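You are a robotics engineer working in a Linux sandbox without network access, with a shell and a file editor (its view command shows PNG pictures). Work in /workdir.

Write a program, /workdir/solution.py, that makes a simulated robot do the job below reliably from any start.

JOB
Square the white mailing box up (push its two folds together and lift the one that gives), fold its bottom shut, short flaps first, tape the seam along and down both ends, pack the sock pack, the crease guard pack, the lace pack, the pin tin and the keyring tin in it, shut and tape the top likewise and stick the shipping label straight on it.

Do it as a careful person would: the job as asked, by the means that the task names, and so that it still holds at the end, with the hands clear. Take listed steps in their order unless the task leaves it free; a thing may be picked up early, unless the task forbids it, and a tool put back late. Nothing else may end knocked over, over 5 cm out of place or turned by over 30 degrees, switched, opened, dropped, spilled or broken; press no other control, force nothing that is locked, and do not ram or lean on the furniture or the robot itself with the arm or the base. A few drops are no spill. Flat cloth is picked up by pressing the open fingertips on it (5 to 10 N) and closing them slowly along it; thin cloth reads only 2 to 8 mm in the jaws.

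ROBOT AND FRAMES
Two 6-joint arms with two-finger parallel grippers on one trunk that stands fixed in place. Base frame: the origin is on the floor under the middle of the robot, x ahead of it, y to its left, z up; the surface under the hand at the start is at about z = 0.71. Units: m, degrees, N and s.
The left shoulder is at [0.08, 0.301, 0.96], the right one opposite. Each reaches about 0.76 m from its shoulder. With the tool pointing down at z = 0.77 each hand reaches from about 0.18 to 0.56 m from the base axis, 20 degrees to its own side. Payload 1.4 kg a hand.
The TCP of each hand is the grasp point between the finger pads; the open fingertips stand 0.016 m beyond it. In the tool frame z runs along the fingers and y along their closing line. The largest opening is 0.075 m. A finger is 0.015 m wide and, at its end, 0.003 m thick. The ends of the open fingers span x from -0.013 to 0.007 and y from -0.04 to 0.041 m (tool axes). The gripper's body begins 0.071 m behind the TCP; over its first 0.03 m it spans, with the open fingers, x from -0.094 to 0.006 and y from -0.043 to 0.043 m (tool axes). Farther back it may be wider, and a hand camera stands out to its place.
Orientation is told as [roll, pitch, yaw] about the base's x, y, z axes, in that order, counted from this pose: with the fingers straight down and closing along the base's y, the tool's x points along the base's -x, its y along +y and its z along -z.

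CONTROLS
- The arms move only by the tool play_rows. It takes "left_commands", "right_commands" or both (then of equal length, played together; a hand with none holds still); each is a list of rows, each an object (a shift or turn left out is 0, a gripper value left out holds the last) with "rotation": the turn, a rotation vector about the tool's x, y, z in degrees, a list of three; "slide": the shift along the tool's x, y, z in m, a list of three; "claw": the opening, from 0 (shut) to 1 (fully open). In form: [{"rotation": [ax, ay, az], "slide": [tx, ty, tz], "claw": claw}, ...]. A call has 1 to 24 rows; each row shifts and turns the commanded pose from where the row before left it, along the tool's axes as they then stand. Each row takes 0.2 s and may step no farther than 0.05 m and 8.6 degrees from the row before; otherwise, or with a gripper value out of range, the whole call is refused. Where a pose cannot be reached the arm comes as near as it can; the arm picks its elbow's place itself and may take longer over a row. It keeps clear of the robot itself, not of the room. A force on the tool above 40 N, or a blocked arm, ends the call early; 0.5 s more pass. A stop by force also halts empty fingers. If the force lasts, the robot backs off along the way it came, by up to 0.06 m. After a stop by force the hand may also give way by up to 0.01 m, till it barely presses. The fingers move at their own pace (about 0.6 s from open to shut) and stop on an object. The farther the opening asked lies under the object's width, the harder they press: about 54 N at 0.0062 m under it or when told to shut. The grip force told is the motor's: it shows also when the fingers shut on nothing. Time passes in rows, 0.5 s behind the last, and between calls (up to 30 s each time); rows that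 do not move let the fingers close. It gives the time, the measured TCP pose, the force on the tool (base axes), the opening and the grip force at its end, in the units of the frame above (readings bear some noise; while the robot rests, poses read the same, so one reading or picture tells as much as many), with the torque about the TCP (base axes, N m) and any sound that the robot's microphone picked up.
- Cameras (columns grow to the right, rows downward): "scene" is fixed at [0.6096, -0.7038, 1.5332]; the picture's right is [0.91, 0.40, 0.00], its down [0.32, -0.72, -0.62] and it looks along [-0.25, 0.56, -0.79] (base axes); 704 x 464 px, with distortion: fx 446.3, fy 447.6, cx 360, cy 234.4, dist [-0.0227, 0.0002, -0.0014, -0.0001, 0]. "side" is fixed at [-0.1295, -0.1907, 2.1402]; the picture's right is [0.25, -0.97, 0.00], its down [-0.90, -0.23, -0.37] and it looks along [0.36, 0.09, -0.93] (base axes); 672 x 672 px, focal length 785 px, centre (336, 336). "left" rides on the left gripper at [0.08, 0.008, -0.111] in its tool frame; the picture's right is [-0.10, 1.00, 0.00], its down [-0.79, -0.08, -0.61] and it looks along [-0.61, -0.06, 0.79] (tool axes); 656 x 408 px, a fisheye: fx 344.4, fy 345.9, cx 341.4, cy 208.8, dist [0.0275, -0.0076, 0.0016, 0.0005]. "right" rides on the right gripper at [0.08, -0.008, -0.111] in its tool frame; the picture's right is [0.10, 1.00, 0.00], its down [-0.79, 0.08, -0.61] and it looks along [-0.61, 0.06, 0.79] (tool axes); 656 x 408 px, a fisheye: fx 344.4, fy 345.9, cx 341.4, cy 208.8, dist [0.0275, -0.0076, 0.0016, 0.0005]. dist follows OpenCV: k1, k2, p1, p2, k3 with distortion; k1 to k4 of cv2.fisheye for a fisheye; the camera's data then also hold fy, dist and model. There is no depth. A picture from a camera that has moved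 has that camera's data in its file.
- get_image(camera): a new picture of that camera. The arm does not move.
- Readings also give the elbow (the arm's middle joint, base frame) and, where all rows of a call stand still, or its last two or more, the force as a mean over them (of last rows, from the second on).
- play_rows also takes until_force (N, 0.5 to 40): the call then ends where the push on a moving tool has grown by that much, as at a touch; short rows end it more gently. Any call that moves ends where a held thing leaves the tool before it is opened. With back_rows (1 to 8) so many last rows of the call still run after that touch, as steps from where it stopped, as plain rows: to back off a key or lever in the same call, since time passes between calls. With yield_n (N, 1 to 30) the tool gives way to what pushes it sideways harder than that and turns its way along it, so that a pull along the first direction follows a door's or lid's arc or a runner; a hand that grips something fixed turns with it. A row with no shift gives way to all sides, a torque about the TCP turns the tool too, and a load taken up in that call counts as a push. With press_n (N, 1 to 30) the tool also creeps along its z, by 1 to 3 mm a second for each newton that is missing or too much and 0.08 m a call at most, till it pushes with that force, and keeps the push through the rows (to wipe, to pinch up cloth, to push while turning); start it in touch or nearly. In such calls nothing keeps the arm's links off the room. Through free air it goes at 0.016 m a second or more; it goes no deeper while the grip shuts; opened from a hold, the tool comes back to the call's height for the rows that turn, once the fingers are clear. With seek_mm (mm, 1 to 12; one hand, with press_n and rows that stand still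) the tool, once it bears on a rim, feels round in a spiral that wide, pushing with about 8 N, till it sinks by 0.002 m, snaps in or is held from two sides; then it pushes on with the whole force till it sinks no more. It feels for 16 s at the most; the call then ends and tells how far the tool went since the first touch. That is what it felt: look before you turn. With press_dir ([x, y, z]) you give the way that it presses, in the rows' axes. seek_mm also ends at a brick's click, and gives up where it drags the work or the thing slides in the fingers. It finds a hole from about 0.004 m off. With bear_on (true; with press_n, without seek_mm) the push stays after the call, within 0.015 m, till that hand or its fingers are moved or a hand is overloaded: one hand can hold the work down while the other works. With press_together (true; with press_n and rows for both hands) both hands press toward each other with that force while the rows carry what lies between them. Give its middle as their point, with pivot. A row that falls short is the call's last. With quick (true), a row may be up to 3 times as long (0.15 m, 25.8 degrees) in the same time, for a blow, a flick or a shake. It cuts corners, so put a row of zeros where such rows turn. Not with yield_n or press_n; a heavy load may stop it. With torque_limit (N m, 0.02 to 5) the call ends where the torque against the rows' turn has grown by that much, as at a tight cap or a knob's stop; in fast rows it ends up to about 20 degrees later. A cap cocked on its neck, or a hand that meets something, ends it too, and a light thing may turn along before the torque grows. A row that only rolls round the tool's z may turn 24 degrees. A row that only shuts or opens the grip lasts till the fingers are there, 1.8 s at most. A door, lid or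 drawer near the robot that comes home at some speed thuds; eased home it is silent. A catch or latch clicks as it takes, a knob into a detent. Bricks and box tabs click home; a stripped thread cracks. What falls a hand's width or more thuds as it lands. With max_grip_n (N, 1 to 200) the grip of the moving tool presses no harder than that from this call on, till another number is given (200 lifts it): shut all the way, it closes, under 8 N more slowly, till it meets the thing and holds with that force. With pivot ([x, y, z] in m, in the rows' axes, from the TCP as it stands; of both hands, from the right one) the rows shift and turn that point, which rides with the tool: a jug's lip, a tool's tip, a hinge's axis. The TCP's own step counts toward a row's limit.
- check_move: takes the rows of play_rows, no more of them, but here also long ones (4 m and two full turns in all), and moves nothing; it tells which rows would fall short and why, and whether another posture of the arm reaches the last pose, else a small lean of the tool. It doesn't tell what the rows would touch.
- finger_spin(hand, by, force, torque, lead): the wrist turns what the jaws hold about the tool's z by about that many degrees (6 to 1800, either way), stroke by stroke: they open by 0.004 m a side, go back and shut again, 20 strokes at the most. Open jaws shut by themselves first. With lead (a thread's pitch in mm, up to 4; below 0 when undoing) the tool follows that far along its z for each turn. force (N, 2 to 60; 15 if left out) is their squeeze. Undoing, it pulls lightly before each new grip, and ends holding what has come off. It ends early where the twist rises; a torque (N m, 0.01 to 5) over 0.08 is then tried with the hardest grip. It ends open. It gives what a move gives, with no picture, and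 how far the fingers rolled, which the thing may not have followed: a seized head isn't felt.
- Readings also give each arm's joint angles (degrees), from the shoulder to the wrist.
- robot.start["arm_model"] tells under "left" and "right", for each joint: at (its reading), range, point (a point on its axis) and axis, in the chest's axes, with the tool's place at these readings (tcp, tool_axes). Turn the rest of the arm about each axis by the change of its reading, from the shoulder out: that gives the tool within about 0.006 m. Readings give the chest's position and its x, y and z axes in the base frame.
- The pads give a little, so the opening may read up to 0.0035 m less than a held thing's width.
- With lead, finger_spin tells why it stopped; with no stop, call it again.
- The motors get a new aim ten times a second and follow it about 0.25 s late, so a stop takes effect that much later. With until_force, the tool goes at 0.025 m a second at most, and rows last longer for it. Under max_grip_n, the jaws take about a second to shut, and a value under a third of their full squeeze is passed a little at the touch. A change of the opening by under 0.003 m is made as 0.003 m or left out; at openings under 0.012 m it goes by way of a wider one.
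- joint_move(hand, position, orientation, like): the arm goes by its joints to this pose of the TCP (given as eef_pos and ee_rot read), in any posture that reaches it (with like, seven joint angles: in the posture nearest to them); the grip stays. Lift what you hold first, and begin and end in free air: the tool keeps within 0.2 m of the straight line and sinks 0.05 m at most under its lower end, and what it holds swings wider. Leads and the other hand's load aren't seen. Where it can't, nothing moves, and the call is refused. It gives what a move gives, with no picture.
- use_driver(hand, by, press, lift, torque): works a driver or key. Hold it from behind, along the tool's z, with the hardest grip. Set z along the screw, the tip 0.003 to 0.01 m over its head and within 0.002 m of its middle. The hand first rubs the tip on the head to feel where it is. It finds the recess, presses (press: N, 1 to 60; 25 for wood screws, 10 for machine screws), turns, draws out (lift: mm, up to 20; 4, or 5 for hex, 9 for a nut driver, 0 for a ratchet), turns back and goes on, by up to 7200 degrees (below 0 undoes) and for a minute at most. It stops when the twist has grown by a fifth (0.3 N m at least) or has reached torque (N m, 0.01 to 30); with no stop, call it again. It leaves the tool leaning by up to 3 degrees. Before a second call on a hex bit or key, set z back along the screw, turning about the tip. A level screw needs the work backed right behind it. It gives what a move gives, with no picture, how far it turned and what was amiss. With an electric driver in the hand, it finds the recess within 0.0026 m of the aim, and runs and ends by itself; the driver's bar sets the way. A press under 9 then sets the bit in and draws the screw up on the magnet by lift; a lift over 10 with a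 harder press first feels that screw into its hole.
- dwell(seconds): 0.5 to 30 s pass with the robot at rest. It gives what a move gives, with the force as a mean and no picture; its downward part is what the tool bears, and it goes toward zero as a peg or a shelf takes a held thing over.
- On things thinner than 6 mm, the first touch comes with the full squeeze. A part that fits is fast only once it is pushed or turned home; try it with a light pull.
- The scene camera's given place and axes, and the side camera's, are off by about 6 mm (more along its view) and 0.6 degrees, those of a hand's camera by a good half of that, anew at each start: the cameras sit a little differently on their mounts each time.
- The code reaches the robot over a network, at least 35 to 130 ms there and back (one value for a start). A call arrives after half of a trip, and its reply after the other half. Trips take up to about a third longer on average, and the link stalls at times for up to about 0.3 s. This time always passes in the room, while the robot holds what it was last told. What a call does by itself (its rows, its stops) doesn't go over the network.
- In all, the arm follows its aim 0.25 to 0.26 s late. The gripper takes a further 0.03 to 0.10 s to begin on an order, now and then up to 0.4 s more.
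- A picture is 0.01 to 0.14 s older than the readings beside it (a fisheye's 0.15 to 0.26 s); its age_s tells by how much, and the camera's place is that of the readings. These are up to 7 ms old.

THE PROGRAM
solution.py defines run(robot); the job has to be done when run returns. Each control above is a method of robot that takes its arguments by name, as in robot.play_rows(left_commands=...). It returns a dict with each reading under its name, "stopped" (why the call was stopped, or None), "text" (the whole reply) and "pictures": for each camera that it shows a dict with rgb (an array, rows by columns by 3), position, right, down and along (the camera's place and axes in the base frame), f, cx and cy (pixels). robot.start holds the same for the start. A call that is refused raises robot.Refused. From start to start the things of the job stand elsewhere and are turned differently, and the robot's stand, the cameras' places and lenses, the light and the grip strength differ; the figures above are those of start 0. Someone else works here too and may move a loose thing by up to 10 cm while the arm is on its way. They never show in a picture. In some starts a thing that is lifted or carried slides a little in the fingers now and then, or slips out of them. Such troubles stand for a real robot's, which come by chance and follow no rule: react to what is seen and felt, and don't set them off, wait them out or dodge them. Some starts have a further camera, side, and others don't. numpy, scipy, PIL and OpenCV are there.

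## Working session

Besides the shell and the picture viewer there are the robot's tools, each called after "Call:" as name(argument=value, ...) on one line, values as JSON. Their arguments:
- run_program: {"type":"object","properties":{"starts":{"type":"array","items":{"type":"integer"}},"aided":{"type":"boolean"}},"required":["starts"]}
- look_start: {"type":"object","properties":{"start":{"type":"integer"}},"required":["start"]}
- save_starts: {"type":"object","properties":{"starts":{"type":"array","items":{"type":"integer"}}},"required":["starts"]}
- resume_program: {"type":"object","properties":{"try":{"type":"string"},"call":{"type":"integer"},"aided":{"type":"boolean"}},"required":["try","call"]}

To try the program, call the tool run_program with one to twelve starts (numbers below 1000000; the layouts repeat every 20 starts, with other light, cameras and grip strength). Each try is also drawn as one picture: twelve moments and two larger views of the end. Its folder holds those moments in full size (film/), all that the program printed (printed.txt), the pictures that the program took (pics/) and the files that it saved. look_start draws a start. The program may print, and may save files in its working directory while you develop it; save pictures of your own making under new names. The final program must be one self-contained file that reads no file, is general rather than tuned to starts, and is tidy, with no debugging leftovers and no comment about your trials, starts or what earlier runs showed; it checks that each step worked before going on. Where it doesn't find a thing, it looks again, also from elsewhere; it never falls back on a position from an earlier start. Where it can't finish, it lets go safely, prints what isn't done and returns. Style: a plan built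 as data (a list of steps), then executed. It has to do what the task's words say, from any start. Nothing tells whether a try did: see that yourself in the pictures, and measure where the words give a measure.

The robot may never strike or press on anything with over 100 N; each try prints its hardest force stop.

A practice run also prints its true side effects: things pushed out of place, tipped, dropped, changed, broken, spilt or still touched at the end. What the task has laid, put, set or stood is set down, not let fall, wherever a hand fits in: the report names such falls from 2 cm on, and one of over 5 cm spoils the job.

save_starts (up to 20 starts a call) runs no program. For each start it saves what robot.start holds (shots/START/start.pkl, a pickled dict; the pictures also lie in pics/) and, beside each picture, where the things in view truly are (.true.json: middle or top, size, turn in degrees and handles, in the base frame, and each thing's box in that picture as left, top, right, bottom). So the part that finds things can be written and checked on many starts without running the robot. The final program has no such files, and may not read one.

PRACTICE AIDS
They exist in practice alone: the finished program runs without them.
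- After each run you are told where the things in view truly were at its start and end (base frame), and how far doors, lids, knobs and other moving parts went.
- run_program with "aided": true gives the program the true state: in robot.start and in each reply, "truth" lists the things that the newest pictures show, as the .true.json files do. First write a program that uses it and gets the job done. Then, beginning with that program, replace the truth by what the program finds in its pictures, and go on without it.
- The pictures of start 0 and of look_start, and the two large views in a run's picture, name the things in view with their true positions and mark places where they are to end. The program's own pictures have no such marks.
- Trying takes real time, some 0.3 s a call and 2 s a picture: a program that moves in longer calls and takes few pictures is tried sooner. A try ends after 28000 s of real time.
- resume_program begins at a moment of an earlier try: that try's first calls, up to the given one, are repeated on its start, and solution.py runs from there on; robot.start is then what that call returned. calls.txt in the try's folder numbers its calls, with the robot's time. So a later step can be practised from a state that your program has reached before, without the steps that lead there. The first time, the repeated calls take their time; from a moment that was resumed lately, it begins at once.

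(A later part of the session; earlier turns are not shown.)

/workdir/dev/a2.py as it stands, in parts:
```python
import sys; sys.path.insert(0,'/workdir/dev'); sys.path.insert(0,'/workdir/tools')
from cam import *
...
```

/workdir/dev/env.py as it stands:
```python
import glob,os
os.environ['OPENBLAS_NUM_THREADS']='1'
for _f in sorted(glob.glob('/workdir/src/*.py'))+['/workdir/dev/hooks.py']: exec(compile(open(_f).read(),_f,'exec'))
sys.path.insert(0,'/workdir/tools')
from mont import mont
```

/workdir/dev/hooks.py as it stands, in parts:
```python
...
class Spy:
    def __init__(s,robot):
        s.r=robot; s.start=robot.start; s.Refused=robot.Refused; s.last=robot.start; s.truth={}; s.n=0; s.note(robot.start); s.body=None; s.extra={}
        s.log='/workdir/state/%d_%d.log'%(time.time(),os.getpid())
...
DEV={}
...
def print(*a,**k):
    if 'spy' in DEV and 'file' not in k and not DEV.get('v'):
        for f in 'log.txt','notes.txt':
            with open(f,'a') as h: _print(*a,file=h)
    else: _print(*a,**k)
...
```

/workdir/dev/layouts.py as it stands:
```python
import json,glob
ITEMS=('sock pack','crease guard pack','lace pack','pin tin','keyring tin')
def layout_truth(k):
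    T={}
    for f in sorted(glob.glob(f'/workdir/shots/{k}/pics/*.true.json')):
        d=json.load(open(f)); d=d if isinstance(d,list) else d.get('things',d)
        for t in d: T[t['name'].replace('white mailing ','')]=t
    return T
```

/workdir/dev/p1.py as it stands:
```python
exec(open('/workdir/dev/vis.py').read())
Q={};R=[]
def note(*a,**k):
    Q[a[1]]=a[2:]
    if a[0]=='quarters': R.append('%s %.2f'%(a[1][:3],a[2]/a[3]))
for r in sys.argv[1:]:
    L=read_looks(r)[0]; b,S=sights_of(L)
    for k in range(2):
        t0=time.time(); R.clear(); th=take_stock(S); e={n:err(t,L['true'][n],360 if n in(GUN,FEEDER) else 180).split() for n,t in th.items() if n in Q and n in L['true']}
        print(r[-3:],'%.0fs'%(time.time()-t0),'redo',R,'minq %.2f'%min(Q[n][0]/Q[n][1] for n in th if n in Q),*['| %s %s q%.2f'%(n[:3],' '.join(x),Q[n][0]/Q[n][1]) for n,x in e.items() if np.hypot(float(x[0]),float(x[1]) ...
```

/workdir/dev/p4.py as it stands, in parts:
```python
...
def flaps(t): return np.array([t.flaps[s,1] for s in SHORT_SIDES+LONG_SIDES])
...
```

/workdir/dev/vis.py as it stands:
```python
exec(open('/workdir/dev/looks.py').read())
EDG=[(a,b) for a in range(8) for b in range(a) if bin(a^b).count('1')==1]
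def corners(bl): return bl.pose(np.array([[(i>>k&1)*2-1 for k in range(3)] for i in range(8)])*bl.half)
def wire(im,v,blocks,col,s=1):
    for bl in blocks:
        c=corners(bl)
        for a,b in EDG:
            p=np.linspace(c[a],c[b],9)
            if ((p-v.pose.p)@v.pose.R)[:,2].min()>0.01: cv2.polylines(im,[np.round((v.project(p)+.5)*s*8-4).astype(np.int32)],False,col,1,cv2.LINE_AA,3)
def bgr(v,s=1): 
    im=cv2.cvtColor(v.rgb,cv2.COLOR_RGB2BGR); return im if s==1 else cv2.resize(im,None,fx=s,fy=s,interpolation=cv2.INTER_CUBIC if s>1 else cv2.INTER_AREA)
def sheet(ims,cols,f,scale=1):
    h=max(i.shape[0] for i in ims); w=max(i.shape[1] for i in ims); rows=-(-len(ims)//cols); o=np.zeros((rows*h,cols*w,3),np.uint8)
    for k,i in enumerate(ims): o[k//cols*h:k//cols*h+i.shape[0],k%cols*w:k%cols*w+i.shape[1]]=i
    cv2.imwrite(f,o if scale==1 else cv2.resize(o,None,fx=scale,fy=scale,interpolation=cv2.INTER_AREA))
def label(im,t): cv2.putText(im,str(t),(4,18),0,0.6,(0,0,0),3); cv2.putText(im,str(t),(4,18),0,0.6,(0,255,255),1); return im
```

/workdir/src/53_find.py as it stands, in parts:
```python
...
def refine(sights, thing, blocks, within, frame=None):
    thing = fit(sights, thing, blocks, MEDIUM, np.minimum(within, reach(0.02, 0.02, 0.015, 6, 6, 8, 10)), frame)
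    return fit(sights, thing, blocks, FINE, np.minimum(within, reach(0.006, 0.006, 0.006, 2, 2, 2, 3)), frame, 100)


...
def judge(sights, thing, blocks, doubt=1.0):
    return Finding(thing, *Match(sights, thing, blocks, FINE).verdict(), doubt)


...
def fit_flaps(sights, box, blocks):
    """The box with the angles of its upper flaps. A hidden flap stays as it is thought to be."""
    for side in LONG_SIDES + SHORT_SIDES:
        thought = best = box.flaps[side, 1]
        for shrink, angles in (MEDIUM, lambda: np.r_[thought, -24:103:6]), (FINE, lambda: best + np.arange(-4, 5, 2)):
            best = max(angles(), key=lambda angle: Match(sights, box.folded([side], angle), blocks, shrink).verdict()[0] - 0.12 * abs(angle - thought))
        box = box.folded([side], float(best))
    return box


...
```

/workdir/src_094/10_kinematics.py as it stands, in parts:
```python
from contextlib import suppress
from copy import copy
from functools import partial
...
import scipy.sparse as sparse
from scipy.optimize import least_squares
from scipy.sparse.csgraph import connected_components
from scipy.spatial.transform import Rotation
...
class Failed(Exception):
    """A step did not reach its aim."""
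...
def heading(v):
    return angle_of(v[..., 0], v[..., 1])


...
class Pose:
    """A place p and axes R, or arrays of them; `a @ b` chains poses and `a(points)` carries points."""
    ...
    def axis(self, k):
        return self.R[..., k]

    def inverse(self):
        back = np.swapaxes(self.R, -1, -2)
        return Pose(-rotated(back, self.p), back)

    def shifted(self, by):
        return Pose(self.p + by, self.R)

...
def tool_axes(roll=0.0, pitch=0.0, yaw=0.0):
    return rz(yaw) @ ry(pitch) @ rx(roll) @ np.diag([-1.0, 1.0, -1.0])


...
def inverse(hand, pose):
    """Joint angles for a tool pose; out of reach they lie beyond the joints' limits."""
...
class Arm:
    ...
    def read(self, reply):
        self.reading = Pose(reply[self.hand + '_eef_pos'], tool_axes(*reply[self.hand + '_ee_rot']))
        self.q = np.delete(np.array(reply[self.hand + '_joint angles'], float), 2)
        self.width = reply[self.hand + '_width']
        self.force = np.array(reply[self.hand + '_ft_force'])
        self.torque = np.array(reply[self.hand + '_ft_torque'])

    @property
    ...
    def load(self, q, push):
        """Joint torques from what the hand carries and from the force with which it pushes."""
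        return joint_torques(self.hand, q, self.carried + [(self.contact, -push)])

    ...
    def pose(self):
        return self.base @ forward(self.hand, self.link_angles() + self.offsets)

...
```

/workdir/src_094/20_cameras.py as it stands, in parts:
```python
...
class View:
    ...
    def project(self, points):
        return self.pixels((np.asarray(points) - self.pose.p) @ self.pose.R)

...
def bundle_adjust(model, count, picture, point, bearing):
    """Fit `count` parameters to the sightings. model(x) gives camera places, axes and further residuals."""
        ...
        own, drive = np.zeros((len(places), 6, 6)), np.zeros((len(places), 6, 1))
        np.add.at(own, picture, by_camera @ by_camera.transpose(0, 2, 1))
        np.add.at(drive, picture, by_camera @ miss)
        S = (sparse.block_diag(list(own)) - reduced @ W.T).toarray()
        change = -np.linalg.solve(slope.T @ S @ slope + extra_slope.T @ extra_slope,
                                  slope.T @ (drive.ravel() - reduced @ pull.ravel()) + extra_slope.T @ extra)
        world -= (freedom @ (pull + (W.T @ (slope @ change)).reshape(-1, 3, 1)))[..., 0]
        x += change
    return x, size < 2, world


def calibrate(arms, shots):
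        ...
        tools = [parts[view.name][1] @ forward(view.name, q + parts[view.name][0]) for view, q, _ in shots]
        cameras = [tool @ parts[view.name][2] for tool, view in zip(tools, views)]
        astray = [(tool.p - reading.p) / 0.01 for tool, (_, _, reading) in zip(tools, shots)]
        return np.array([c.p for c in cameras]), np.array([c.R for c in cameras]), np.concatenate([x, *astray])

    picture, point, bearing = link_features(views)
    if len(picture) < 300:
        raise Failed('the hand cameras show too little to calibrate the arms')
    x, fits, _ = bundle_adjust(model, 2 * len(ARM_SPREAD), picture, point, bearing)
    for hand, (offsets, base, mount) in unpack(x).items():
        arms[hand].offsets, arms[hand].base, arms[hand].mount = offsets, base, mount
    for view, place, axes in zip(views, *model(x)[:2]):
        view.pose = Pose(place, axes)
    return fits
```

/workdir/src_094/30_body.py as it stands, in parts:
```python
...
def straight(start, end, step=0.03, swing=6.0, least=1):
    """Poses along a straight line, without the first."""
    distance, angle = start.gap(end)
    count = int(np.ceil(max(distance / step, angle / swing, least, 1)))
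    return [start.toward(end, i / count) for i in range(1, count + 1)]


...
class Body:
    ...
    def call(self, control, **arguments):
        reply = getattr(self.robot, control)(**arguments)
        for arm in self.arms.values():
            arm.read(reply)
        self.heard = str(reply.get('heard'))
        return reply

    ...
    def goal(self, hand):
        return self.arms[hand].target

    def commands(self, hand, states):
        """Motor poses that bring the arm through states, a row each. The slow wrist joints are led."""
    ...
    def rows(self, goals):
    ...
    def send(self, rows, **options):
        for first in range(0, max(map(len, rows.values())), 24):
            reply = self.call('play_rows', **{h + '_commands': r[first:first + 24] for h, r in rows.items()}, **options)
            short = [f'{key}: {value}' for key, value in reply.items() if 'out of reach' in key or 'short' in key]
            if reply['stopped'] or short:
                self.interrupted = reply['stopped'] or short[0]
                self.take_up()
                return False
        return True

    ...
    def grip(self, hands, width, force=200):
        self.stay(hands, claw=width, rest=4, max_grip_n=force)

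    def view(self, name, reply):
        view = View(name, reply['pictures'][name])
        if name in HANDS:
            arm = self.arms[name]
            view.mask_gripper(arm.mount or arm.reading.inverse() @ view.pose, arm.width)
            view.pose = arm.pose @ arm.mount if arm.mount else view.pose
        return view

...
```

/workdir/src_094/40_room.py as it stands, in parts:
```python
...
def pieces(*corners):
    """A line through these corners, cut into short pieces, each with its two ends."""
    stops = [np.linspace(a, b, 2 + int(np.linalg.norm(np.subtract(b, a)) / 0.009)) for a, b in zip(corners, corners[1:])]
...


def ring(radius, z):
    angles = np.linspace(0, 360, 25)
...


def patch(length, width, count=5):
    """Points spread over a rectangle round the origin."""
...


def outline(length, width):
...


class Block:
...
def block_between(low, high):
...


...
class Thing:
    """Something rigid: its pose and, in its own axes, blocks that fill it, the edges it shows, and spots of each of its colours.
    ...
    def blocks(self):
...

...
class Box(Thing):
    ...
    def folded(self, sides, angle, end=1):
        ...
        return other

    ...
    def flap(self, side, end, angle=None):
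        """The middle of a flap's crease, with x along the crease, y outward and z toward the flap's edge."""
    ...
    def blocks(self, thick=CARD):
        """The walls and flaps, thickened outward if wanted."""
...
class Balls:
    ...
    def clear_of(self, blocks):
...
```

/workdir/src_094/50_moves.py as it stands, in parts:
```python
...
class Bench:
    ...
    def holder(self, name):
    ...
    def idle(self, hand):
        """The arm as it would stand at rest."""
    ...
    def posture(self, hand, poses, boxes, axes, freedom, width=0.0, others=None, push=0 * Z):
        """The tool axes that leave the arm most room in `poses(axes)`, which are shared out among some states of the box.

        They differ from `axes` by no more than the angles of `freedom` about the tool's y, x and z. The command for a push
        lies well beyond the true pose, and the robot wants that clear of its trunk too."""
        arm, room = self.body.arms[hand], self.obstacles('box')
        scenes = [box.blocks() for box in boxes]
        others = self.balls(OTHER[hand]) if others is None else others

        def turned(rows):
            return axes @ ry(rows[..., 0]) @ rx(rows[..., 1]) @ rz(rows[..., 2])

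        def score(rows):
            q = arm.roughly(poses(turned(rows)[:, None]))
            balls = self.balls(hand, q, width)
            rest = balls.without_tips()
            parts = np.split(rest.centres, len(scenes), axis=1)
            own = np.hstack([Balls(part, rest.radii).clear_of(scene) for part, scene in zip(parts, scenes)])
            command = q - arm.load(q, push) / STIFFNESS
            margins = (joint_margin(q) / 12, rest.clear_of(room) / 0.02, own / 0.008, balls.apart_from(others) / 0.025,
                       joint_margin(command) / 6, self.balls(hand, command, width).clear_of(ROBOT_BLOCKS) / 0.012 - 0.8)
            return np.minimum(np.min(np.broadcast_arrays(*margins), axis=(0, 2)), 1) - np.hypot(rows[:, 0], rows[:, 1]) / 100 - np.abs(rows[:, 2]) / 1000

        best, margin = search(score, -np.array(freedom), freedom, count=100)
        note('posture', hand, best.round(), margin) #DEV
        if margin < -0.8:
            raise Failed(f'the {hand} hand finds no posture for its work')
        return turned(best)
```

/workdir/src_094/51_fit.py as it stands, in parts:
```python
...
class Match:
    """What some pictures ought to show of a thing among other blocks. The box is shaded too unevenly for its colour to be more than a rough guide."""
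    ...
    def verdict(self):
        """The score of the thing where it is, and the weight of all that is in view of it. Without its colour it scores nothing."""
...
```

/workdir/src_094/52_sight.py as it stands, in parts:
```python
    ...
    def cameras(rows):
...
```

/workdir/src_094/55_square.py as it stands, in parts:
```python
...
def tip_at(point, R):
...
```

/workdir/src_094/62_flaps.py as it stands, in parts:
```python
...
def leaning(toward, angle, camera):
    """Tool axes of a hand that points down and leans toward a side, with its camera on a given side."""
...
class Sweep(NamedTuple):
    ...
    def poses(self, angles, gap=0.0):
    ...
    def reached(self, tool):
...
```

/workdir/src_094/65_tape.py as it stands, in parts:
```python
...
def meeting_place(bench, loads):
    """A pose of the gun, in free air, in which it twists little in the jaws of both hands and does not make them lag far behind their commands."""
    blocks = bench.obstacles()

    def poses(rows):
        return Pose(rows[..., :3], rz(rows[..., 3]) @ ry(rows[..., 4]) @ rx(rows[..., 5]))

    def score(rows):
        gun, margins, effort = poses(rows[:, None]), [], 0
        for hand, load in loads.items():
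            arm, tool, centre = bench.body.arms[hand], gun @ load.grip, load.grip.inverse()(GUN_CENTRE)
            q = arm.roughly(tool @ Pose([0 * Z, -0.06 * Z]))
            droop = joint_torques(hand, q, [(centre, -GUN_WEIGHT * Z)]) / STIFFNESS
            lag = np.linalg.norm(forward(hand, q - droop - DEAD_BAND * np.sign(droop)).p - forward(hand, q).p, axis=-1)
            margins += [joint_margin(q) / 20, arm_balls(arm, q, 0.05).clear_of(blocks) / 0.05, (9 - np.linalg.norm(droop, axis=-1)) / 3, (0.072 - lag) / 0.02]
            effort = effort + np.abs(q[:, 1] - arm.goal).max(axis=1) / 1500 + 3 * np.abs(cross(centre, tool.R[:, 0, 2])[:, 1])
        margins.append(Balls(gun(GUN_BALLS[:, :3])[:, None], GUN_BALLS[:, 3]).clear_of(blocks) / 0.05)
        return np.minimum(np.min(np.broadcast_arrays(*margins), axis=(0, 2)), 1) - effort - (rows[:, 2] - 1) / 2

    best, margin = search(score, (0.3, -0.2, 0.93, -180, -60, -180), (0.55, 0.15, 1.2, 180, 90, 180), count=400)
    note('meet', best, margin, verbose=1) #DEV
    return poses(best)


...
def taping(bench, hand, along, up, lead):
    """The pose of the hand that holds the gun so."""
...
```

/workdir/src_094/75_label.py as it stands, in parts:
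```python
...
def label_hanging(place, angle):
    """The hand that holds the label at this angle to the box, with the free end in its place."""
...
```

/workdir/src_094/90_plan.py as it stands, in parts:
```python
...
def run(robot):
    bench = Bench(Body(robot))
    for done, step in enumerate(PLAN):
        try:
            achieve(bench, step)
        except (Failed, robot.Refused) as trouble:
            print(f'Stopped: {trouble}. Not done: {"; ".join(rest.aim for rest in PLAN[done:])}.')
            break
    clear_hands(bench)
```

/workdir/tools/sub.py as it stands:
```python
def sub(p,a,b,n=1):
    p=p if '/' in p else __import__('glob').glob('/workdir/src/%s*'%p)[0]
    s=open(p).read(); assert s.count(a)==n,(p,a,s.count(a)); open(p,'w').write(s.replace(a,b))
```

```bash
cd /workdir; cat src/62_flaps.py; cat tools/build.py
```

```text
# ---------------------------------------------------------------- folding the flaps

FLAP_SET, OVER_BEND, TUCK = 0.61, 153.0, 50.0
SWEEP_GAP, SWEEP_RISE = 0.015, 0.032
SEAM_WIDTH, SEAM_FORCE, ANCHOR_FORCE = 0.046, 13.0, 17.0


def leaning(toward, angle, camera):
    """Tool axes of a hand that points down and leans toward a side, with its camera on a given side."""
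    return axes_from(-Z * cos(angle) - unit(toward) * sin(angle), camera)


def between(first, last, step):
    return np.linspace(first, last, int(np.max(np.abs(np.subtract(last, first))) / step) + 2)


class Sweep(NamedTuple):
    """Shut fingertips that follow an upper flap round its crease, `aside` from the flap's middle and `late` degrees after the other hand."""
    box: Box
    side: tuple
    axes: np.ndarray
    aside: np.ndarray = 0 * Z
    late: float = 0.0

    def inward(self, angles):
        return -self.box.flap(self.side, 1, angles).axis(1)

    def poses(self, angles, gap=0.0):
        spot = self.box.flap(self.side, 1, angles)(triple(0, CARD / 2 + gap, 0.068)) + self.aside
        return touching(spot, self.inward(angles), self.axes)

    def reached(self, tool):
        angles = np.arange(-90.0, 170.0)
        return angles[np.argmin(np.linalg.norm(self.poses(angles)(TIP) - tool(TIP), axis=-1))]


def sweep_flaps(body, sweeps, limits, force):
    """Push flaps, one for each hand, to their limits, evenly so that the light box stays where it is.

    A hand that lags gets more force and no farther aim, since its fingertips would slide down to the crease.
    Where one hand is late, the other bears on its shut flap and so anchors the box."""
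    aims = {hand: sweep.box.flaps[sweep.side, 1] for hand, sweep in sweeps.items()}
    starts, forces = dict(aims), dict.fromkeys(sweeps, force)
    anchors = [OTHER[hand] for hand, sweep in sweeps.items() if sweep.late]
    body.move({hand: sweep.poses(aims[hand]) for hand, sweep in sweeps.items()}, step=0.008)
    for _ in range(36):
        reached = {hand: sweep.reached(body.pose(hand)) for hand, sweep in sweeps.items()}
        note('sweep', *aims.values(), '|', *reached.values(), '|', *forces.values(), verbose=1) #DEV
        behind = min((max(angle - starts[hand], 0) + sweeps[hand].late for hand, angle in reached.items() if angle < limits[hand] - 4), default=None)
        if behind is None:
            return
        paths, pushes = {}, {}
        for hand, sweep in sweeps.items():
            forces[hand] = np.clip(forces[hand] + np.clip((aims[hand] - reached[hand] - 2) / 5, -1, 1), force / 2, 2.2 * force)
            done = behind - sweep.late
            angles = np.linspace(aims[hand], np.clip(starts[hand] + done + (10 if done < 55 else 22), aims[hand], limits[hand]), 4)[1:]
            paths[hand], aims[hand] = sweep.poses(angles), angles[-1]
            push = forces[hand] * np.clip((angles - starts[hand]) / 15, 0, 1)
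            if hand in anchors:
                push = np.maximum(push, np.interp(starts[hand] + done - limits[hand], (-8, 0, 30, 75), (0, ANCHOR_FORCE, ANCHOR_FORCE, 0)))
            pushes[hand] = times(push, sweep.inward(angles))
        body.must(body.follow(paths, pushes))
    if any(angle < limits[hand] - 10 for hand, angle in reached.items()):
        raise Failed('a flap is jammed')


def crease_flaps(bench, sweeps, limits, force):
    """Fold two opposite flaps in, hold them until their creases take a set, and let them spring back."""
    body = bench.body
    starts = {hand: sweep.poses(bench.box.flaps[sweep.side, 1], SWEEP_GAP) for hand, sweep in sweeps.items()}
    bench.travel({hand: start.shifted(SWEEP_RISE * Z) for hand, start in starts.items()}, claw=0)
    confirm(bench, 'box')
    body.settle(HANDS, 0.003)
    body.move(starts, step=0.012)
    sweep_flaps(body, sweeps, limits, force)
    body.call('dwell', seconds=10)
    clear = {hand: FLAP_SET * limit - 10 for hand, limit in limits.items()}
    body.follow({hand: sweep.poses(between(limits[hand], clear[hand], 10), 0.004) for hand, sweep in sweeps.items()})
    body.move({hand: sweep.poses(clear[hand], 0.02) for hand, sweep in sweeps.items()})
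    for hand, sweep in sweeps.items():
        bench.box = bench.box.folded([sweep.side], FLAP_SET * (limits[hand] - 3))


def fold_short_flaps(right_limit, bench):
    """Bent far enough into the box, a short flap comes back to lie flat."""
    outward = {hand: SIDE[hand] * bench.box.pose.axis(0) for hand in HANDS}
    sweeps = {hand: Sweep(bench.box, side, leaning(outward[hand], 30, outward[hand])) for hand, side in zip(HANDS, SHORT_SIDES)}
    crease_flaps(bench, sweeps, {'left': OVER_BEND, 'right': right_limit}, 3.5)


def fold_long_flaps(bench):
    """Where the far flap is ahead, it first presses the short flaps flat, on whose edges the near one would jam."""
    box, along, toward = bench.box, bench.box.pose.axis(0), bench.box.pose.axis(1)
    ahead = box.flaps[FAR, 1] - box.flaps[NEAR, 1] > 15
    sweeps = {'left': Sweep(box, NEAR, leaning(along + 0.6 * toward, 36, along), -0.02 * along, ahead * (92 - box.flaps[FAR, 1])),
              'right': Sweep(box, FAR, leaning(-along - 0.1 * toward, 42, -along), -0.02 * along)}
    progress, hovering = vec(0, 0, 30, 60, 105, 152), vec(1, 0, 0, 0, 0, 0)
    angles = {hand: np.minimum(box.flaps[sweep.side, 1] + np.maximum(progress - sweep.late, 0), 88) for hand, sweep in sweeps.items()}
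    boxes = [box.folded([NEAR], near).folded([FAR], far) for near, far in zip(angles['left'], angles['right'])]

    def way(hand, axes):
        return sweeps[hand]._replace(axes=axes).poses(angles[hand], SWEEP_GAP * hovering).shifted(times(SWEEP_RISE * hovering, Z))

    for hand in 'right', 'left':
        other = OTHER[hand]
        others = bench.balls(other, bench.body.arms[other].roughly(way(other, sweeps[other].axes)), 0)
        sweeps[hand] = sweeps[hand]._replace(axes=bench.posture(hand, partial(way, hand), boxes, sweeps[hand].axes, (25, 15, 40), others=others))
    crease_flaps(bench, sweeps, dict.fromkeys(HANDS, 88.0), 6.0)


def pinched(box, angles, axes):
    """The left hand's pose on the left corner of the far flap; `axes` count from the flap's."""
    return box.flap(FAR, 1, angles) @ Pose((0.022 - LENGTH / 2, 0, FLAP - 0.016), axes)


def tuck_far_flap(bench):
    """Turn the far flap over the right short one, which the right hand holds flat; from then on it keeps that flap down.

    A push with one hand would send the box away, so the left hand pinches the flap and turns it."""
    body, box = bench.body, bench.box
    angles, outward = np.linspace(0, TUCK, 4), -box.pose.axis(0)
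    boxes = [box.folded([FAR], angle) for angle in angles]
    axes = bench.posture('left', partial(pinched, box, angles), boxes, axes_from(vec(sin(42), 0, -cos(42)), -X), (20, 0, 0), 0.01)
    short, grip = Sweep(box, RIGHT, leaning(outward, 30, outward), 0.025 * box.pose.axis(1)), pinched(box, 0.0, axes)
    bench.travel({'left': grip @ Pose(-0.045 * Z), 'right': short.poses(box.flaps[RIGHT, 1], 0.025)}, claw={'left': 0.03, 'right': 0})
    confirm(bench, 'box')
    body.settle(['left'])
    body.move({'left': grip}, step=0.012)
    body.grip(['left'], 0)
    sweep_flaps(body, {'right': short}, {'right': 98.0}, 3.5)
    body.must(body.follow({'left': pinched(box, between(0, TUCK, 4), axes)}, {'left': -3 * Z}, rest=2))
    body.call('dwell', seconds=8)
    body.follow({'left': pinched(box, between(TUCK, FLAP_SET * TUCK, 5), axes)})
    body.grip(['left'], 0.02)
    body.move({'right': short.poses(90.0, 0.05), 'left': body.goal('left') @ Pose(-0.05 * Z)}, step=0.012)
    bench.box = box.folded([RIGHT], 86.0).folded([FAR], FLAP_SET * TUCK)


def press_seam(bench, hands, along, force):
    """With a finger on either side of the seam, each hand presses the flaps shut this far toward its end of the box."""
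    body, box = bench.body, bench.box
    outward = {hand: SIDE[hand] * box.pose.axis(0) for hand in hands}

    def above(height):
        return {hand: touching(box.pose((DECK + height) * Z) + along * out, -Z, leaning(out, 14, out)) for hand, out in outward.items()}

    bench.travel(above(0.07), claw=0.066)
    confirm(bench, 'box')
    body.settle(hands)
    body.move(above(0.04), step=0.01)
    body.move(above(0.022), dict.fromkeys(hands, -force / 2 * Z), step=0.005, claw=SEAM_WIDTH)
    body.move(above(0), dict.fromkeys(hands, -force * Z), step=0.005, rest=2)


def flaps_are_past(sides, angle, bench):
    return all(bench.box.flaps[side, 1] > angle for side in sides)
import sys,glob
parts=[open(f).read() for f in sorted(glob.glob('/workdir/src/*.py'))]
for f in sys.argv[1:]: parts.append(open('/workdir/dev/'+f).read())
open('/workdir/solution.py','w').write(''.join(parts)); compile(''.join(parts),'s','exec')
```

```bash
cd /workdir; grep -h "has been moved\|is not where" runs/0{87,88,89,92,94}_start*/notes.txt | sed 's/^[0-9]* //' | sed 's/.*: //' | sort | uniq -c; grep -h "confirm.*tape gun.*BAD\|find.*tape gun.*BAD" runs/0{87,88,89,92,94}_start*/notes.txt | cut -c1-140 | head; cat > tools/final.py <<'EOF'
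import ast,glob,re,collections
text=''.join(open(f).read() for f in sorted(glob.glob('/workdir/src/*.py')))
text=''.join(l for l in text.splitlines(True) if not l.rstrip().endswith('#DEV'))
open('/workdir/solution.py','w').write(text); tree=ast.parse(text)
used=collections.Counter(n.id for n in ast.walk(tree) if isinstance(n,ast.Name) and isinstance(n.ctx,ast.Load))
attrs=collections.Counter(n.attr for n in ast.walk(tree) if isinstance(n,ast.Attribute) and isinstance(n.ctx,ast.Load))
for n in ast.walk(tree):
    if isinstance(n,(ast.FunctionDef,ast.ClassDef)) and not used[n.name] and not attrs[n.name] and not n.name.startswith('__'): print('unused def',n.name)
    if isinstance(n,ast.Attribute) and isinstance(n.ctx,ast.Store) and not attrs[n.attr]: print('unused attr',n.attr,n.lineno)
    if isinstance(n,ast.alias) and not used[n.asname or n.name]: print('unused import',n.name)
    if isinstance(n,ast.FunctionDef):
        loads={m.id for m in ast.walk(n) if isinstance(m,ast.Name) and isinstance(m.ctx,ast.Load)}
        for m in ast.walk(n):
            if isinstance(m,ast.Name) and isinstance(m.ctx,ast.Store) and m.id not in loads and m.id!='_': print('unused local',n.name,m.id)
            if isinstance(m,ast.arg) and m.arg not in loads and m.arg!='self': print('unused arg',n.name,m.arg)
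tops=collections.Counter()
for s in tree.body:
    if isinstance(s,ast.Assign):
        for m in (m for t in s.targets for m in ast.walk(t) if isinstance(m,ast.Name)):
            tops[m.id]+=1
            if not used[m.id]: print('unused const',m.id)
    if isinstance(s,(ast.FunctionDef,ast.ClassDef)): tops[s.name]+=1
print('twice',[k for k,v in tops.items() if v>1])
import builtins
known=set(tops)|set(dir(builtins))|{a.asname or a.name for a in ast.walk(tree) if isinstance(a,ast.alias)}|{m.id for m in ast.walk(tree) if isinstance(m,ast.Name) and isinstance(m.ctx,ast.Store)}|{m.arg for m in ast.walk(tree) if isinstance(m,ast.arg)}|{m.name for m in ast.walk(tree) if isinstance(m,(ast.FunctionDef,ast.ExceptHandler))}
print('unknown',sorted(set(used)-known)); print(len(text.splitlines()),'lines; longest',max(map(len,text.splitlines())),'over 150:',sum(len(l)>150 for l in text.splitlines()))
EOF
python3 tools/final.py; grep -n "fits\|bundle_adjust\|calibrate" dev/hooks.py dev/p1.py dev/looks.py | head; grep -n "torque\b" dev/hooks.py | head -3
```

```text
     15 the box has been moved
      2 the box is not where it was
      1 the crease guard pack has been moved
      2 the label feeder has been moved
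      2 the lace pack has been moved
      1 the pin tin has been moved
      2 the sock pack has been moved
unused local meeting_place margin
unused import least_squares
unused arg likelihood blocks
unused arg likelihood blocks
unused attr torque 250
unused const BY_THE_ROLL
twice []
unknown []
2679 lines; longest 175 over 150: 13
33:            ex={k:v for k,v in r.items() if not(k.endswith(('_eef_pos','_ee_rot','_ft_force','_ft_torque','_width','_grip_force','_joint angles','_elbow','_mean force')) or k in('stopped','text','time','truth','pictures','chest position','chest axes','taken') or 'allow a turn' in k or (k,str(v))==('heard','rip') or k in('stops so far','head pan, tilt'))}
```

```bash
cd /workdir; grep -h " meet " runs/09[24]_start*/notes.txt | awk '{print $NF}' | sort -n | head -4; grep -n "" src/*.py | grep -v "#DEV" | awk -F: '{l=$0; sub(/^[^:]*:[0-9]*:/,"",l); if(length(l)>145) print length(l), $0}' | cut -c1-240; grep -n "least_squares\|\.torque" dev/hooks.py dev/looks.py dev/vis.py dev/sim.py
```

```text
0.0002928
0.06785
0.07957
0.1631
159 src/20_cameras.py:5:FINGER_CORNERS = np.array([(0.007, 0.001, 0.017), (-0.013, 0, 0.017), (0.007, 0, -0.066), (0.007, 0.029, -0.062), (-0.094, 0, -0.071), (-0.094, 0.03, -0.071)])
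150 src/30_body.py:109:                self.call('joint_move', hand=hand, position=arm.aim.p.tolist(), orientation=angles.tolist(), like=list(reply[hand + '_joint angles']))
146 src/40_room.py:79:    places, axes, halves = (np.array(column)[:, None] for column in zip(*((block.pose.p, block.pose.R, block.half - 0.0005) for block in blocks)))
148 src/40_room.py:175:        stages = [self.folded(SHORT_SIDES, short).folded(LONG_SIDES, long) for short, long in ((0.0, 0.0), (90.0, 0.0), (90.0, 53.0), (90.0, 90.0))]
156 src/40_room.py:229:            lines += [flap(pieces((-length / 2, CARD / 2, 0), (length / 2, CARD / 2, 0))) for end, flap in flaps.items() if abs(self.flaps[side, end]) > 15]
149 src/50_moves.py:49:        arm.carried, arm.contact = ([(load.grip.inverse()(load.centre), -load.weight * Z)], load.grip.inverse()(load.contact)) if load else ([], TIP)
153 src/50_moves.py:53:        return ROBOT_BLOCKS + [block for name, thing in self.things.items() if name not in without and not self.holder(name) for block in thing.blocks()]
153 src/50_moves.py:171:            return np.minimum(np.min(np.broadcast_arrays(*margins), axis=(0, 2)), 1) - np.hypot(rows[:, 0], rows[:, 1]) / 100 - np.abs(rows[:, 2]) / 1000
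156 src/51_fit.py:7:HUES = {'red': (4, 16, 0.3), 'orange': (30, 12, 0.42), 'yellow': (46, 12, 0.48), 'green': (135, 55, 0.15), 'blue': (224, 25, 0.25), 'brown': (28, 40, 0.12)}
150 src/51_fit.py:57:    """What some pictures ought to show of a thing among other blocks. The box is shaded too unevenly for its colour to be more than a rough guide."""
159 src/51_fit.py:91:        coloured = [np.sum(sight.read(colour, self.shrink, sight.view.project(spots)) > 0) for sight, colour, spots, sign in self.parts if colour and sign > 0]
151 src/53_find.py:106:            best = max(angles(), key=lambda angle: Match(sights, box.folded([side], angle), blocks, shrink).verdict()[0] - 0.12 * abs(angle - thought))
147 src/53_find.py:130:        directions = {hand: (SIDE[hand] * (azimuth + shift), above + shift / 2) for hand, above in zip(HANDS, elevations) if not bench.loads[hand]}
153 src/53_find.py:201:            found = max((judge(sights, refine(sights, start, blocks, within, tool), blocks, 0.5) for start in starts), key=lambda finding: finding.score)
146 src/54_shapes.py:4:    return Thing([Block(Pose(), (length, width, BOARD))], [outline(length, width) + BOARD / 2 * Z], brown=patch(length, width, 8) + BOARD / 2 * Z)
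147 src/55_square.py:55:    paths = {hand: [step @ steps[0].inverse() @ arm.target.shifted(arm.miss * (1, 1, 0)) for step in steps[1:]] for hand, arm in body.arms.items()}
147 src/55_square.py:67:    tips = {hand: tip_at(start((0.11 * SIDE[hand], 0.002, ahead)), rz(heading(start.axis(0)) - 90) @ tool_axes(-8 * SIDE[hand])) for hand in HANDS}
149 src/62_flaps.py:51:        behind = min((max(angle - starts[hand], 0) + sweeps[hand].late for hand, angle in reached.items() if angle < limits[hand] - 4), default=None)
148 src/65_tape.py:8:GUN_BALLS = np.array([(0.03 * cos(a), 0.03 * sin(a), 0, 0.03) for a in range(0, 360, 60)] + [(x, -0.028, 0, 0.016) for x in (-0.175, -0.125, -0.08)]
175 src/65_tape.py:11:GUN_SHAPE = Thing([*disc(0.053, 0.048), HANDLE, block_between((-0.076, -0.045, -0.03), (0.1, -0.015, -0.027)), block_between((0.085, -0.073, -0.027), (0.117, -0.035, 0.025))],
155 src/65_tape.py:13:                  red=np.vstack([ring(0.024, -0.024)[::2], ring(0.024, 0.024)[::2], *(HANDLE.pose(patch(0.13, 0.014, 4) + z * Z) for z in (-0.016, 0.016)),
147 src/65_tape.py:61:    """A pose of the gun, in free air, in which it twists little in the jaws of both hands and does not make them lag far behind their commands."""
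158 src/65_tape.py:74:            margins += [joint_margin(q) / 20, arm_balls(arm, q, 0.05).clear_of(blocks) / 0.05, (9 - np.linalg.norm(droop, axis=-1)) / 3, (0.072 - lag) / 0.02]
155 src/65_tape.py:163:        path = straight(body.goal(hand), taping(bench, hand, along, up, lead).shifted(box.pose.R @ (shift + 0.001 * upward * Y - lag * Z)), 0.008, least=4)
164 src/70_pack.py:32:        super().__init__(parts, lines, 0 if goods.round else 90, **{goods.colour: (ring(0.4 * width, 0) if goods.round else patch(length, width)) + height / 2 * Z})
146 src/75_label.py:57:    spots = list(pressing(bench.posture('left', pressing, [bench.box], leaning(along, 5, along), (25, 0, 0), 0.056, bench.idle('right'), -7 * Z)))
146 src/90_plan.py:41:    Step('fold the short bottom flaps', partial(fold_short_flaps, OVER_BEND), look_at_box, partial(flaps_are_past, SHORT_SIDES, 84), (IN_PLACE,)),
148 src/90_plan.py:45:    *(Step(f'pack the {name}', partial(pack, name), partial(look_at_item, name), partial(is_packed, name), (IN_PLACE,), tries=5) for name in GOODS),
```

```bash
cd /workdir; python3 - <<'EOF'
import sys; sys.path.insert(0,'/workdir/tools')
from sub import sub
sub('10','from contextlib import suppress\n','''"""Make up, pack, tape and label a mailing box with two arms.

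The job is the list PLAN near the end of this file. Each step acts, looks, and is tried again until its aim is seen to be reached.
All places come from fitting the known shapes of the things to the pictures of the hand cameras."""
from contextlib import suppress
''')
sub('10','from scipy.optimize import least_squares\n','')
sub('10',"        self.torque = np.array(reply[self.hand + '_ft_torque'])\n",'')
sub('20','(0.007, 0.029, -0.062), (-0.094, 0, -0.071)','(0.007, 0.029, -0.062),\n                           (-0.094, 0, -0.071)')
sub('20','    return x, size < 2, world\n','    return x\n')
sub('20','    x, fits, _ = bundle_adjust(','    x = bundle_adjust(')
sub('20','        view.pose = Pose(place, axes)\n    return fits\n','        view.pose = Pose(place, axes)\n')
sub('30',"orientation=angles.tolist(), like=list(","orientation=angles.tolist(),\n                          like=list(")
sub('30','''            reply = self.call('play_rows', **{h + '_commands': r[first:first + 24] for h, r in rows.items()}, **options)
''','''            try:
                reply = self.call('play_rows', **{h + '_commands': r[first:first + 24] for h, r in rows.items()}, **options)
            except self.robot.Refused as refusal:
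                reply = {'stopped': f'refused: {refusal}'}
''')
sub('40','''    places, axes, halves = (np.array(column)[:, None] for column in zip(*((block.pose.p, block.pose.R, block.half - 0.0005) for block in blocks)))
''','''    shapes = [(block.pose.p, block.pose.R, block.half - 0.0005) for block in blocks]
    places, axes, halves = (np.array(column)[:, None] for column in zip(*shapes))
''')
sub('40','.folded(LONG_SIDES, long) for short, long in','.folded(LONG_SIDES, long)\n                  for short, long in')
sub('40','''            lines += [flap(pieces((-length / 2, CARD / 2, 0), (length / 2, CARD / 2, 0))) for end, flap in flaps.items() if abs(self.flaps[side, end]) > 15]
''','''            crease = pieces((-length / 2, CARD / 2, 0), (length / 2, CARD / 2, 0))
            lines += [flap(crease) for end, flap in flaps.items() if abs(self.flaps[side, end]) > 15]
''')
sub('50','''        arm.carried, arm.contact = ([(load.grip.inverse()(load.centre), -load.weight * Z)], load.grip.inverse()(load.contact)) if load else ([], TIP)
''','''        arm.carried = [(load.grip.inverse()(load.centre), -load.weight * Z)] if load else []
        arm.contact = load.grip.inverse()(load.contact) if load else TIP
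''')
sub('50','''        return ROBOT_BLOCKS + [block for name, thing in self.things.items() if name not in without and not self.holder(name) for block in thing.blocks()]
''','''        standing = [thing for name, thing in self.things.items() if name not in without and not self.holder(name)]
        return ROBOT_BLOCKS + [block for thing in standing for block in thing.blocks()]
''')
sub('50','''            return np.minimum(np.min(np.broadcast_arrays(*margins), axis=(0, 2)), 1) - np.hypot(rows[:, 0], rows[:, 1]) / 100 - np.abs(rows[:, 2]) / 1000
''','''            cost = np.hypot(rows[:, 0], rows[:, 1]) / 100 + np.abs(rows[:, 2]) / 1000
            return np.minimum(np.min(np.broadcast_arrays(*margins), axis=(0, 2)), 1) - cost
''')
sub('51',"'yellow': (46, 12, 0.48), 'green'","'yellow': (46, 12, 0.48),\n        'green'")
sub('51',"of a thing among other blocks. The box is shaded","of a thing among other blocks.\n\n    The box is shaded")
sub('51',"sight.view.project(spots)) > 0) for sight,","sight.view.project(spots)) > 0)\n                    for sight,")
sub('53','''        for shrink, angles in (MEDIUM, lambda: np.r_[thought, -24:103:6]), (FINE, lambda: best + np.arange(-4, 5, 2)):
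            best = max(angles(), key=lambda angle: Match(sights, box.folded([side], angle), blocks, shrink).verdict()[0] - 0.12 * abs(angle - thought))
''','''        for shrink, changes in (MEDIUM, np.r_[0, np.arange(-24, 103, 6) - thought]), (FINE, np.arange(-4, 5, 2)):
            angles = best + changes
            scores = [Match(sights, box.folded([side], angle), blocks, shrink).verdict()[0] for angle in angles]
            best = angles[np.argmax(scores - 0.12 * np.abs(angles - thought))]
''')
sub('53',"above + shift / 2) for hand, above in","above + shift / 2)\n                      for hand, above in")
sub('53','''            found = max((judge(sights, refine(sights, start, blocks, within, tool), blocks, 0.5) for start in starts), key=lambda finding: finding.score)
''','''            findings = [judge(sights, refine(sights, start, blocks, within, tool), blocks, 0.5) for start in starts]
            found = max(findings, key=lambda finding: finding.score)
''')
sub('54','''    return Thing([Block(Pose(), (length, width, BOARD))], [outline(length, width) + BOARD / 2 * Z], brown=patch(length, width, 8) + BOARD / 2 * Z)
''','''    top = BOARD / 2 * Z
    return Thing([Block(Pose(), (length, width, BOARD))], [outline(length, width) + top], brown=patch(length, width, 8) + top)
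''')
sub('55',"for step in steps[1:]] for hand, arm in body.arms.items()}","for step in steps[1:]]\n             for hand, arm in body.arms.items()}")
sub('55','''    tips = {hand: tip_at(start((0.11 * SIDE[hand], 0.002, ahead)), rz(heading(start.axis(0)) - 90) @ tool_axes(-8 * SIDE[hand])) for hand in HANDS}
''','''    yaw = heading(start.axis(0)) - 90
    tips = {hand: tip_at(start((0.11 * SIDE[hand], 0.002, ahead)), tool_axes(-8 * SIDE[hand], 0, yaw)) for hand in HANDS}
''')
sub('62','''        behind = min((max(angle - starts[hand], 0) + sweeps[hand].late for hand, angle in reached.items() if angle < limits[hand] - 4), default=None)
        if behind is None:
            return
        paths, pushes = {}, {}
''','''        going = [hand for hand, angle in reached.items() if angle < limits[hand] - 4]
        if not going:
            return
        behind = min(max(reached[hand] - starts[hand], 0) + sweeps[hand].late for hand in going)
        paths, pushes = {}, {}
''')
sub('65',"for a in range(0, 360, 60)] + [(x,","for a in range(0, 360, 60)]\n                     + [(x,")
sub('65',"(0.1, -0.015, -0.027)), block_between(","(0.1, -0.015, -0.027)),\n                   block_between(")
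sub('65',"ring(0.024, 0.024)[::2], *(HANDLE","ring(0.024, 0.024)[::2],\n                                 *(HANDLE")
sub('65','''"""A pose of the gun, in free air, in which it twists little in the jaws of both hands and does not make them lag far behind their commands."""''',
 '''"""A pose of the gun, in free air, in which it twists little in the jaws of both hands and draws neither far off its command."""''')
sub('65',"clear_of(blocks) / 0.05, (9 - np.linalg","clear_of(blocks) / 0.05,\n                        (9 - np.linalg")
sub('65',"    return poses(best)\n","    if margin < -0.8:\n        raise Failed('the hands find no place to pass the tape gun')\n    return poses(best)\n")
sub('65','''        path = straight(body.goal(hand), taping(bench, hand, along, up, lead).shifted(box.pose.R @ (shift + 0.001 * upward * Y - lag * Z)), 0.008, least=4)
''','''        goal = taping(bench, hand, along, up, lead).shifted(box.pose.R @ (shift + 0.001 * upward * Y - lag * Z))
        path = straight(body.goal(hand), goal, 0.008, least=4)
''')
sub('70','''        super().__init__(parts, lines, 0 if goods.round else 90, **{goods.colour: (ring(0.4 * width, 0) if goods.round else patch(length, width)) + height / 2 * Z})
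''','''        top = (ring(0.4 * width, 0) if goods.round else patch(length, width)) + height / 2 * Z
        super().__init__(parts, lines, 0 if goods.round else 90, **{goods.colour: top})
''')
sub('75','''    spots = list(pressing(bench.posture('left', pressing, [bench.box], leaning(along, 5, along), (25, 0, 0), 0.056, bench.idle('right'), -7 * Z)))
    first = label_hanging(place, start)
''','''    axes = bench.posture('left', pressing, [bench.box], leaning(along, 5, along), (25, 0, 0), 0.056, bench.idle('right'), -7 * Z)
    spots, first = list(pressing(axes)), label_hanging(place, start)
''')
sub('90',"partial(fold_short_flaps, OVER_BEND), look_at_box, partial(","partial(fold_short_flaps, OVER_BEND), look_at_box,\n         partial(")
sub('90',"(IN_PLACE,), tries=5) for name in GOODS),","(IN_PLACE,), tries=5)\n      for name in GOODS),")
sub('90',"        except (Failed, robot.Refused) as trouble:","        except Exception as trouble:")
EOF
python3 tools/final.py; cat dev/hooks.py | sed -n 1,200p | grep -n "def \|Arm\b" | head -40
```

```text
unused arg likelihood blocks
unused arg likelihood blocks
unused const BY_THE_ROLL
twice []
unknown []
2713 lines; longest 145 over 150: 0
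7:    def persistent_id(s,o):
14:    def persistent_load(s,n): return np.load(n) if n[0]=='/' else _G[n]
15:def pdump(o,f):
17:def pload(f):
20:    def __init__(s,robot):
23:    def __reduce__(s): return (dict,())
24:    def note(s,r):
26:    def __getattr__(s,name):
28:        def g(**kw):
37:    def dump(s):
41:def load_state(spy):
57:def crop(v,c,half=60,s=5,g=0.7,step=10):
64:def tri(obs):
70:def truth_box(T,guess=None,say=True):
88:def print(*a,**k):
93:def fmt(a):
96:def note(*a,look=0,cams=('scene',),verbose=0):
101:def contacts(tag): pass
102:def begin(bench,aim):
105:def mark(body,tag): body.robot.dump(); print('== MARK',tag,'call',body.robot.n,'time',body.robot.last['time'],'cpu %.0f'%time.process_time(),flush=True)
106:def true_thing(name,T,belief=None):
126:def brief(name,t):
130:def record(kind,name,bench,sights,true,found=None):
133:def seen(name,belief,T=None):
136:def error(name,t,true):
143:def survey_note(bench,sights):
147:def found_note(bench,name,sights,found,kind='find'):
151:def confirm_note(bench,name,sights,found):
155:def true_gun(T,gun):
159:def grip_note(bench,hand,sights,gun,found):
164:def _counted(s,name):
167:def play_plan(robot,first=None,last=None):
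180:def offline(run_dir,call):
```

```bash
cd /workdir; sed -n '18,56p;86,105p;163,200p' dev/hooks.py | cut -c1-260; cat dev/probe_box.py; ls state | tail -3
```

```text
    with open(f,'rb') as h: return _U(h).load()
class Spy:
    def __init__(s,robot):
        s.r=robot; s.start=robot.start; s.Refused=robot.Refused; s.last=robot.start; s.truth={}; s.n=0; s.note(robot.start); s.body=None; s.extra={}
        s.log='/workdir/state/%d_%d.log'%(time.time(),os.getpid())
    def __reduce__(s): return (dict,())
    def note(s,r):
        for t in r.get('truth') or []: s.truth[t['name'].replace('white mailing ','')]=dict(t,when=r.get('time',s.last['time'] if hasattr(s,'last') else 0))
    def __getattr__(s,name):
        f=getattr(s.r,name)
        def g(**kw):
            r=f(**kw); s.note(r); s.n+=1
            if 'time' in r:
                s.last=r
                if s.body is not None: s.dump()
            ex={k:v for k,v in r.items() if not(k.endswith(('_eef_pos','_ee_rot','_ft_force','_ft_torque','_width','_grip_force','_joint angles','_elbow','_mean force')) or k in('stopped','text','time','truth','pictures','chest position','chest axes','taken') 
            if ex or r.get('stopped'): print('  !!',s.n,r.get('time'),name,ex,r.get('stopped'))
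            return r
        return g
    def dump(s):
        import io
        b=io.BytesIO(); _P(b).dump((s.body,s.extra)); r=s.last
        with open(s.log,'ab') as h: pickle.dump((np.r_[r['left_eef_pos'],r['right_eef_pos']],r['time'],s.n,b.getvalue()),h)
def load_state(spy):
    import io
    best=None; here=np.r_[spy.start['left_eef_pos'],spy.start['right_eef_pos']]
    for f in sorted(glob.glob('/workdir/state/*.log'))[::-1][:60]:
        with open(f,'rb') as h:
            while True:
                try: p,t,n,b=pickle.load(h)
                except Exception: break
                d=np.abs(p-here).max()+abs(t-spy.start['time'])*1e-3
                if best is None or d<=best[0]-(0 if best[3]==f else 1e-9): best=(d,n,b,f)
        if best and best[0]<3e-4: break
    if best is None or best[0]>0.008: body,extra,n=pload(glob.glob('/workdir/state/*_t64.pkl')[0])[0],{},41; assert abs(spy.start['time']-64)<1,best and best[0]
    else: body,extra=_U(io.BytesIO(best[2])).load(); n=best[1]
    body.sounds=[]; body.robot=spy; spy.n=n; spy.body=body; spy.extra=extra
    for a in body.arms.values(): a.read(spy.start)
    print('== RESUMED',n); return body,extra
DEV={}
_print=print
def print(*a,**k):
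    if 'spy' in DEV and 'file' not in k and not DEV.get('v'):
        for f in 'log.txt','notes.txt':
            with open(f,'a') as h: _print(*a,file=h)
    else: _print(*a,**k)
def fmt(a):
    if isinstance(a,(float,np.floating)): return '%.4g'%a
    return str(a)
def note(*a,look=0,cams=('scene',),verbose=0):
    if 'spy' in DEV: print(DEV['spy'].n,*map(fmt,a),file=open('notes.txt','a'))
    if 'spy' not in DEV or verbose>DEV.get('v',0) or a[0] in('posture','clamp','packing') and a[-1]>0: return
    print('   ',*map(fmt,a),flush=True)
    if look: glance(DEV['bench'])
def contacts(tag): pass
def begin(bench,aim):
    DEV['aim']=aim
    if 'spy' in DEV: mark(bench.body,aim.replace(' ','_')+'#%d'%bench.attempt)
def mark(body,tag): body.robot.dump(); print('== MARK',tag,'call',body.robot.n,'time',body.robot.last['time'],'cpu %.0f'%time.process_time(),flush=True)
_look=Body.look
def _counted(s,name):
    v=_look(s,name); v.index=DEV['pics']=DEV.get('pics',-1)+1; v.state={h:(a.goal.copy(),a.width) for h,a in s.arms.items()}; return v
Body.look=_counted
def play_plan(robot,first=None,last=None):
    spy=Spy(robot); aims=[st.aim for st in PLAN]; index=lambda t:next(i for i,a in enumerate(aims) if t in a)
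    if robot.start['time']>0.5: body,extra=load_state(spy); bench=extra['bench']; i0=index(first) if first else extra['step']
    else: body=spy.body=Body(spy); bench=spy.extra['bench']=Bench(body); i0=0
    DEV.update(spy=spy,bench=bench,aim='')
    for i in range(i0,index(last)+1 if last else len(PLAN)):
        spy.extra['step']=i
        try: achieve(bench,PLAN[i])
        except Failed as e: _print('STOPPED',e); mark(body,'stopped'); return
    if not last: clear_hands(bench)
    t=spy.truth.get('shipping label')
    if t and bench.labelled: b=true_thing('box',spy.truth,bench.box); note('label',((b.pose.inverse()(t['centre'])-DECK*Z)*1000).round(),wrap(t['yaw']-heading(b.pose.axis(0))+90,180),t['tilt'])
    mark(body,'end'); print('.\n'*0,end='')
def offline(run_dir,call):
    import io
    t=float([l for l in open(run_dir+'/calls.txt') if l.split()[0]==str(call)][0].split()[1])
    for f in sorted(glob.glob('/workdir/state/*.log'))[::-1]:
        with open(f,'rb') as h:
            while True:
                try: p,tt,n,b=pickle.load(h)
                except Exception: break
                if abs(n-call)<90 and abs(tt-t)<0.051: return _U(io.BytesIO(b)).load()[1]['bench']
def run(robot):
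    spy=Spy(robot); spy.get_image(camera='scene'); spy.get_image(camera='left'); truth_box(spy.truth)
    for h in HANDS: print(h, robot.start[h+'_eef_pos'], robot.start[h+'_ft_force'])
1798836510_5830.log
1798836515_5838.log
blobs
```

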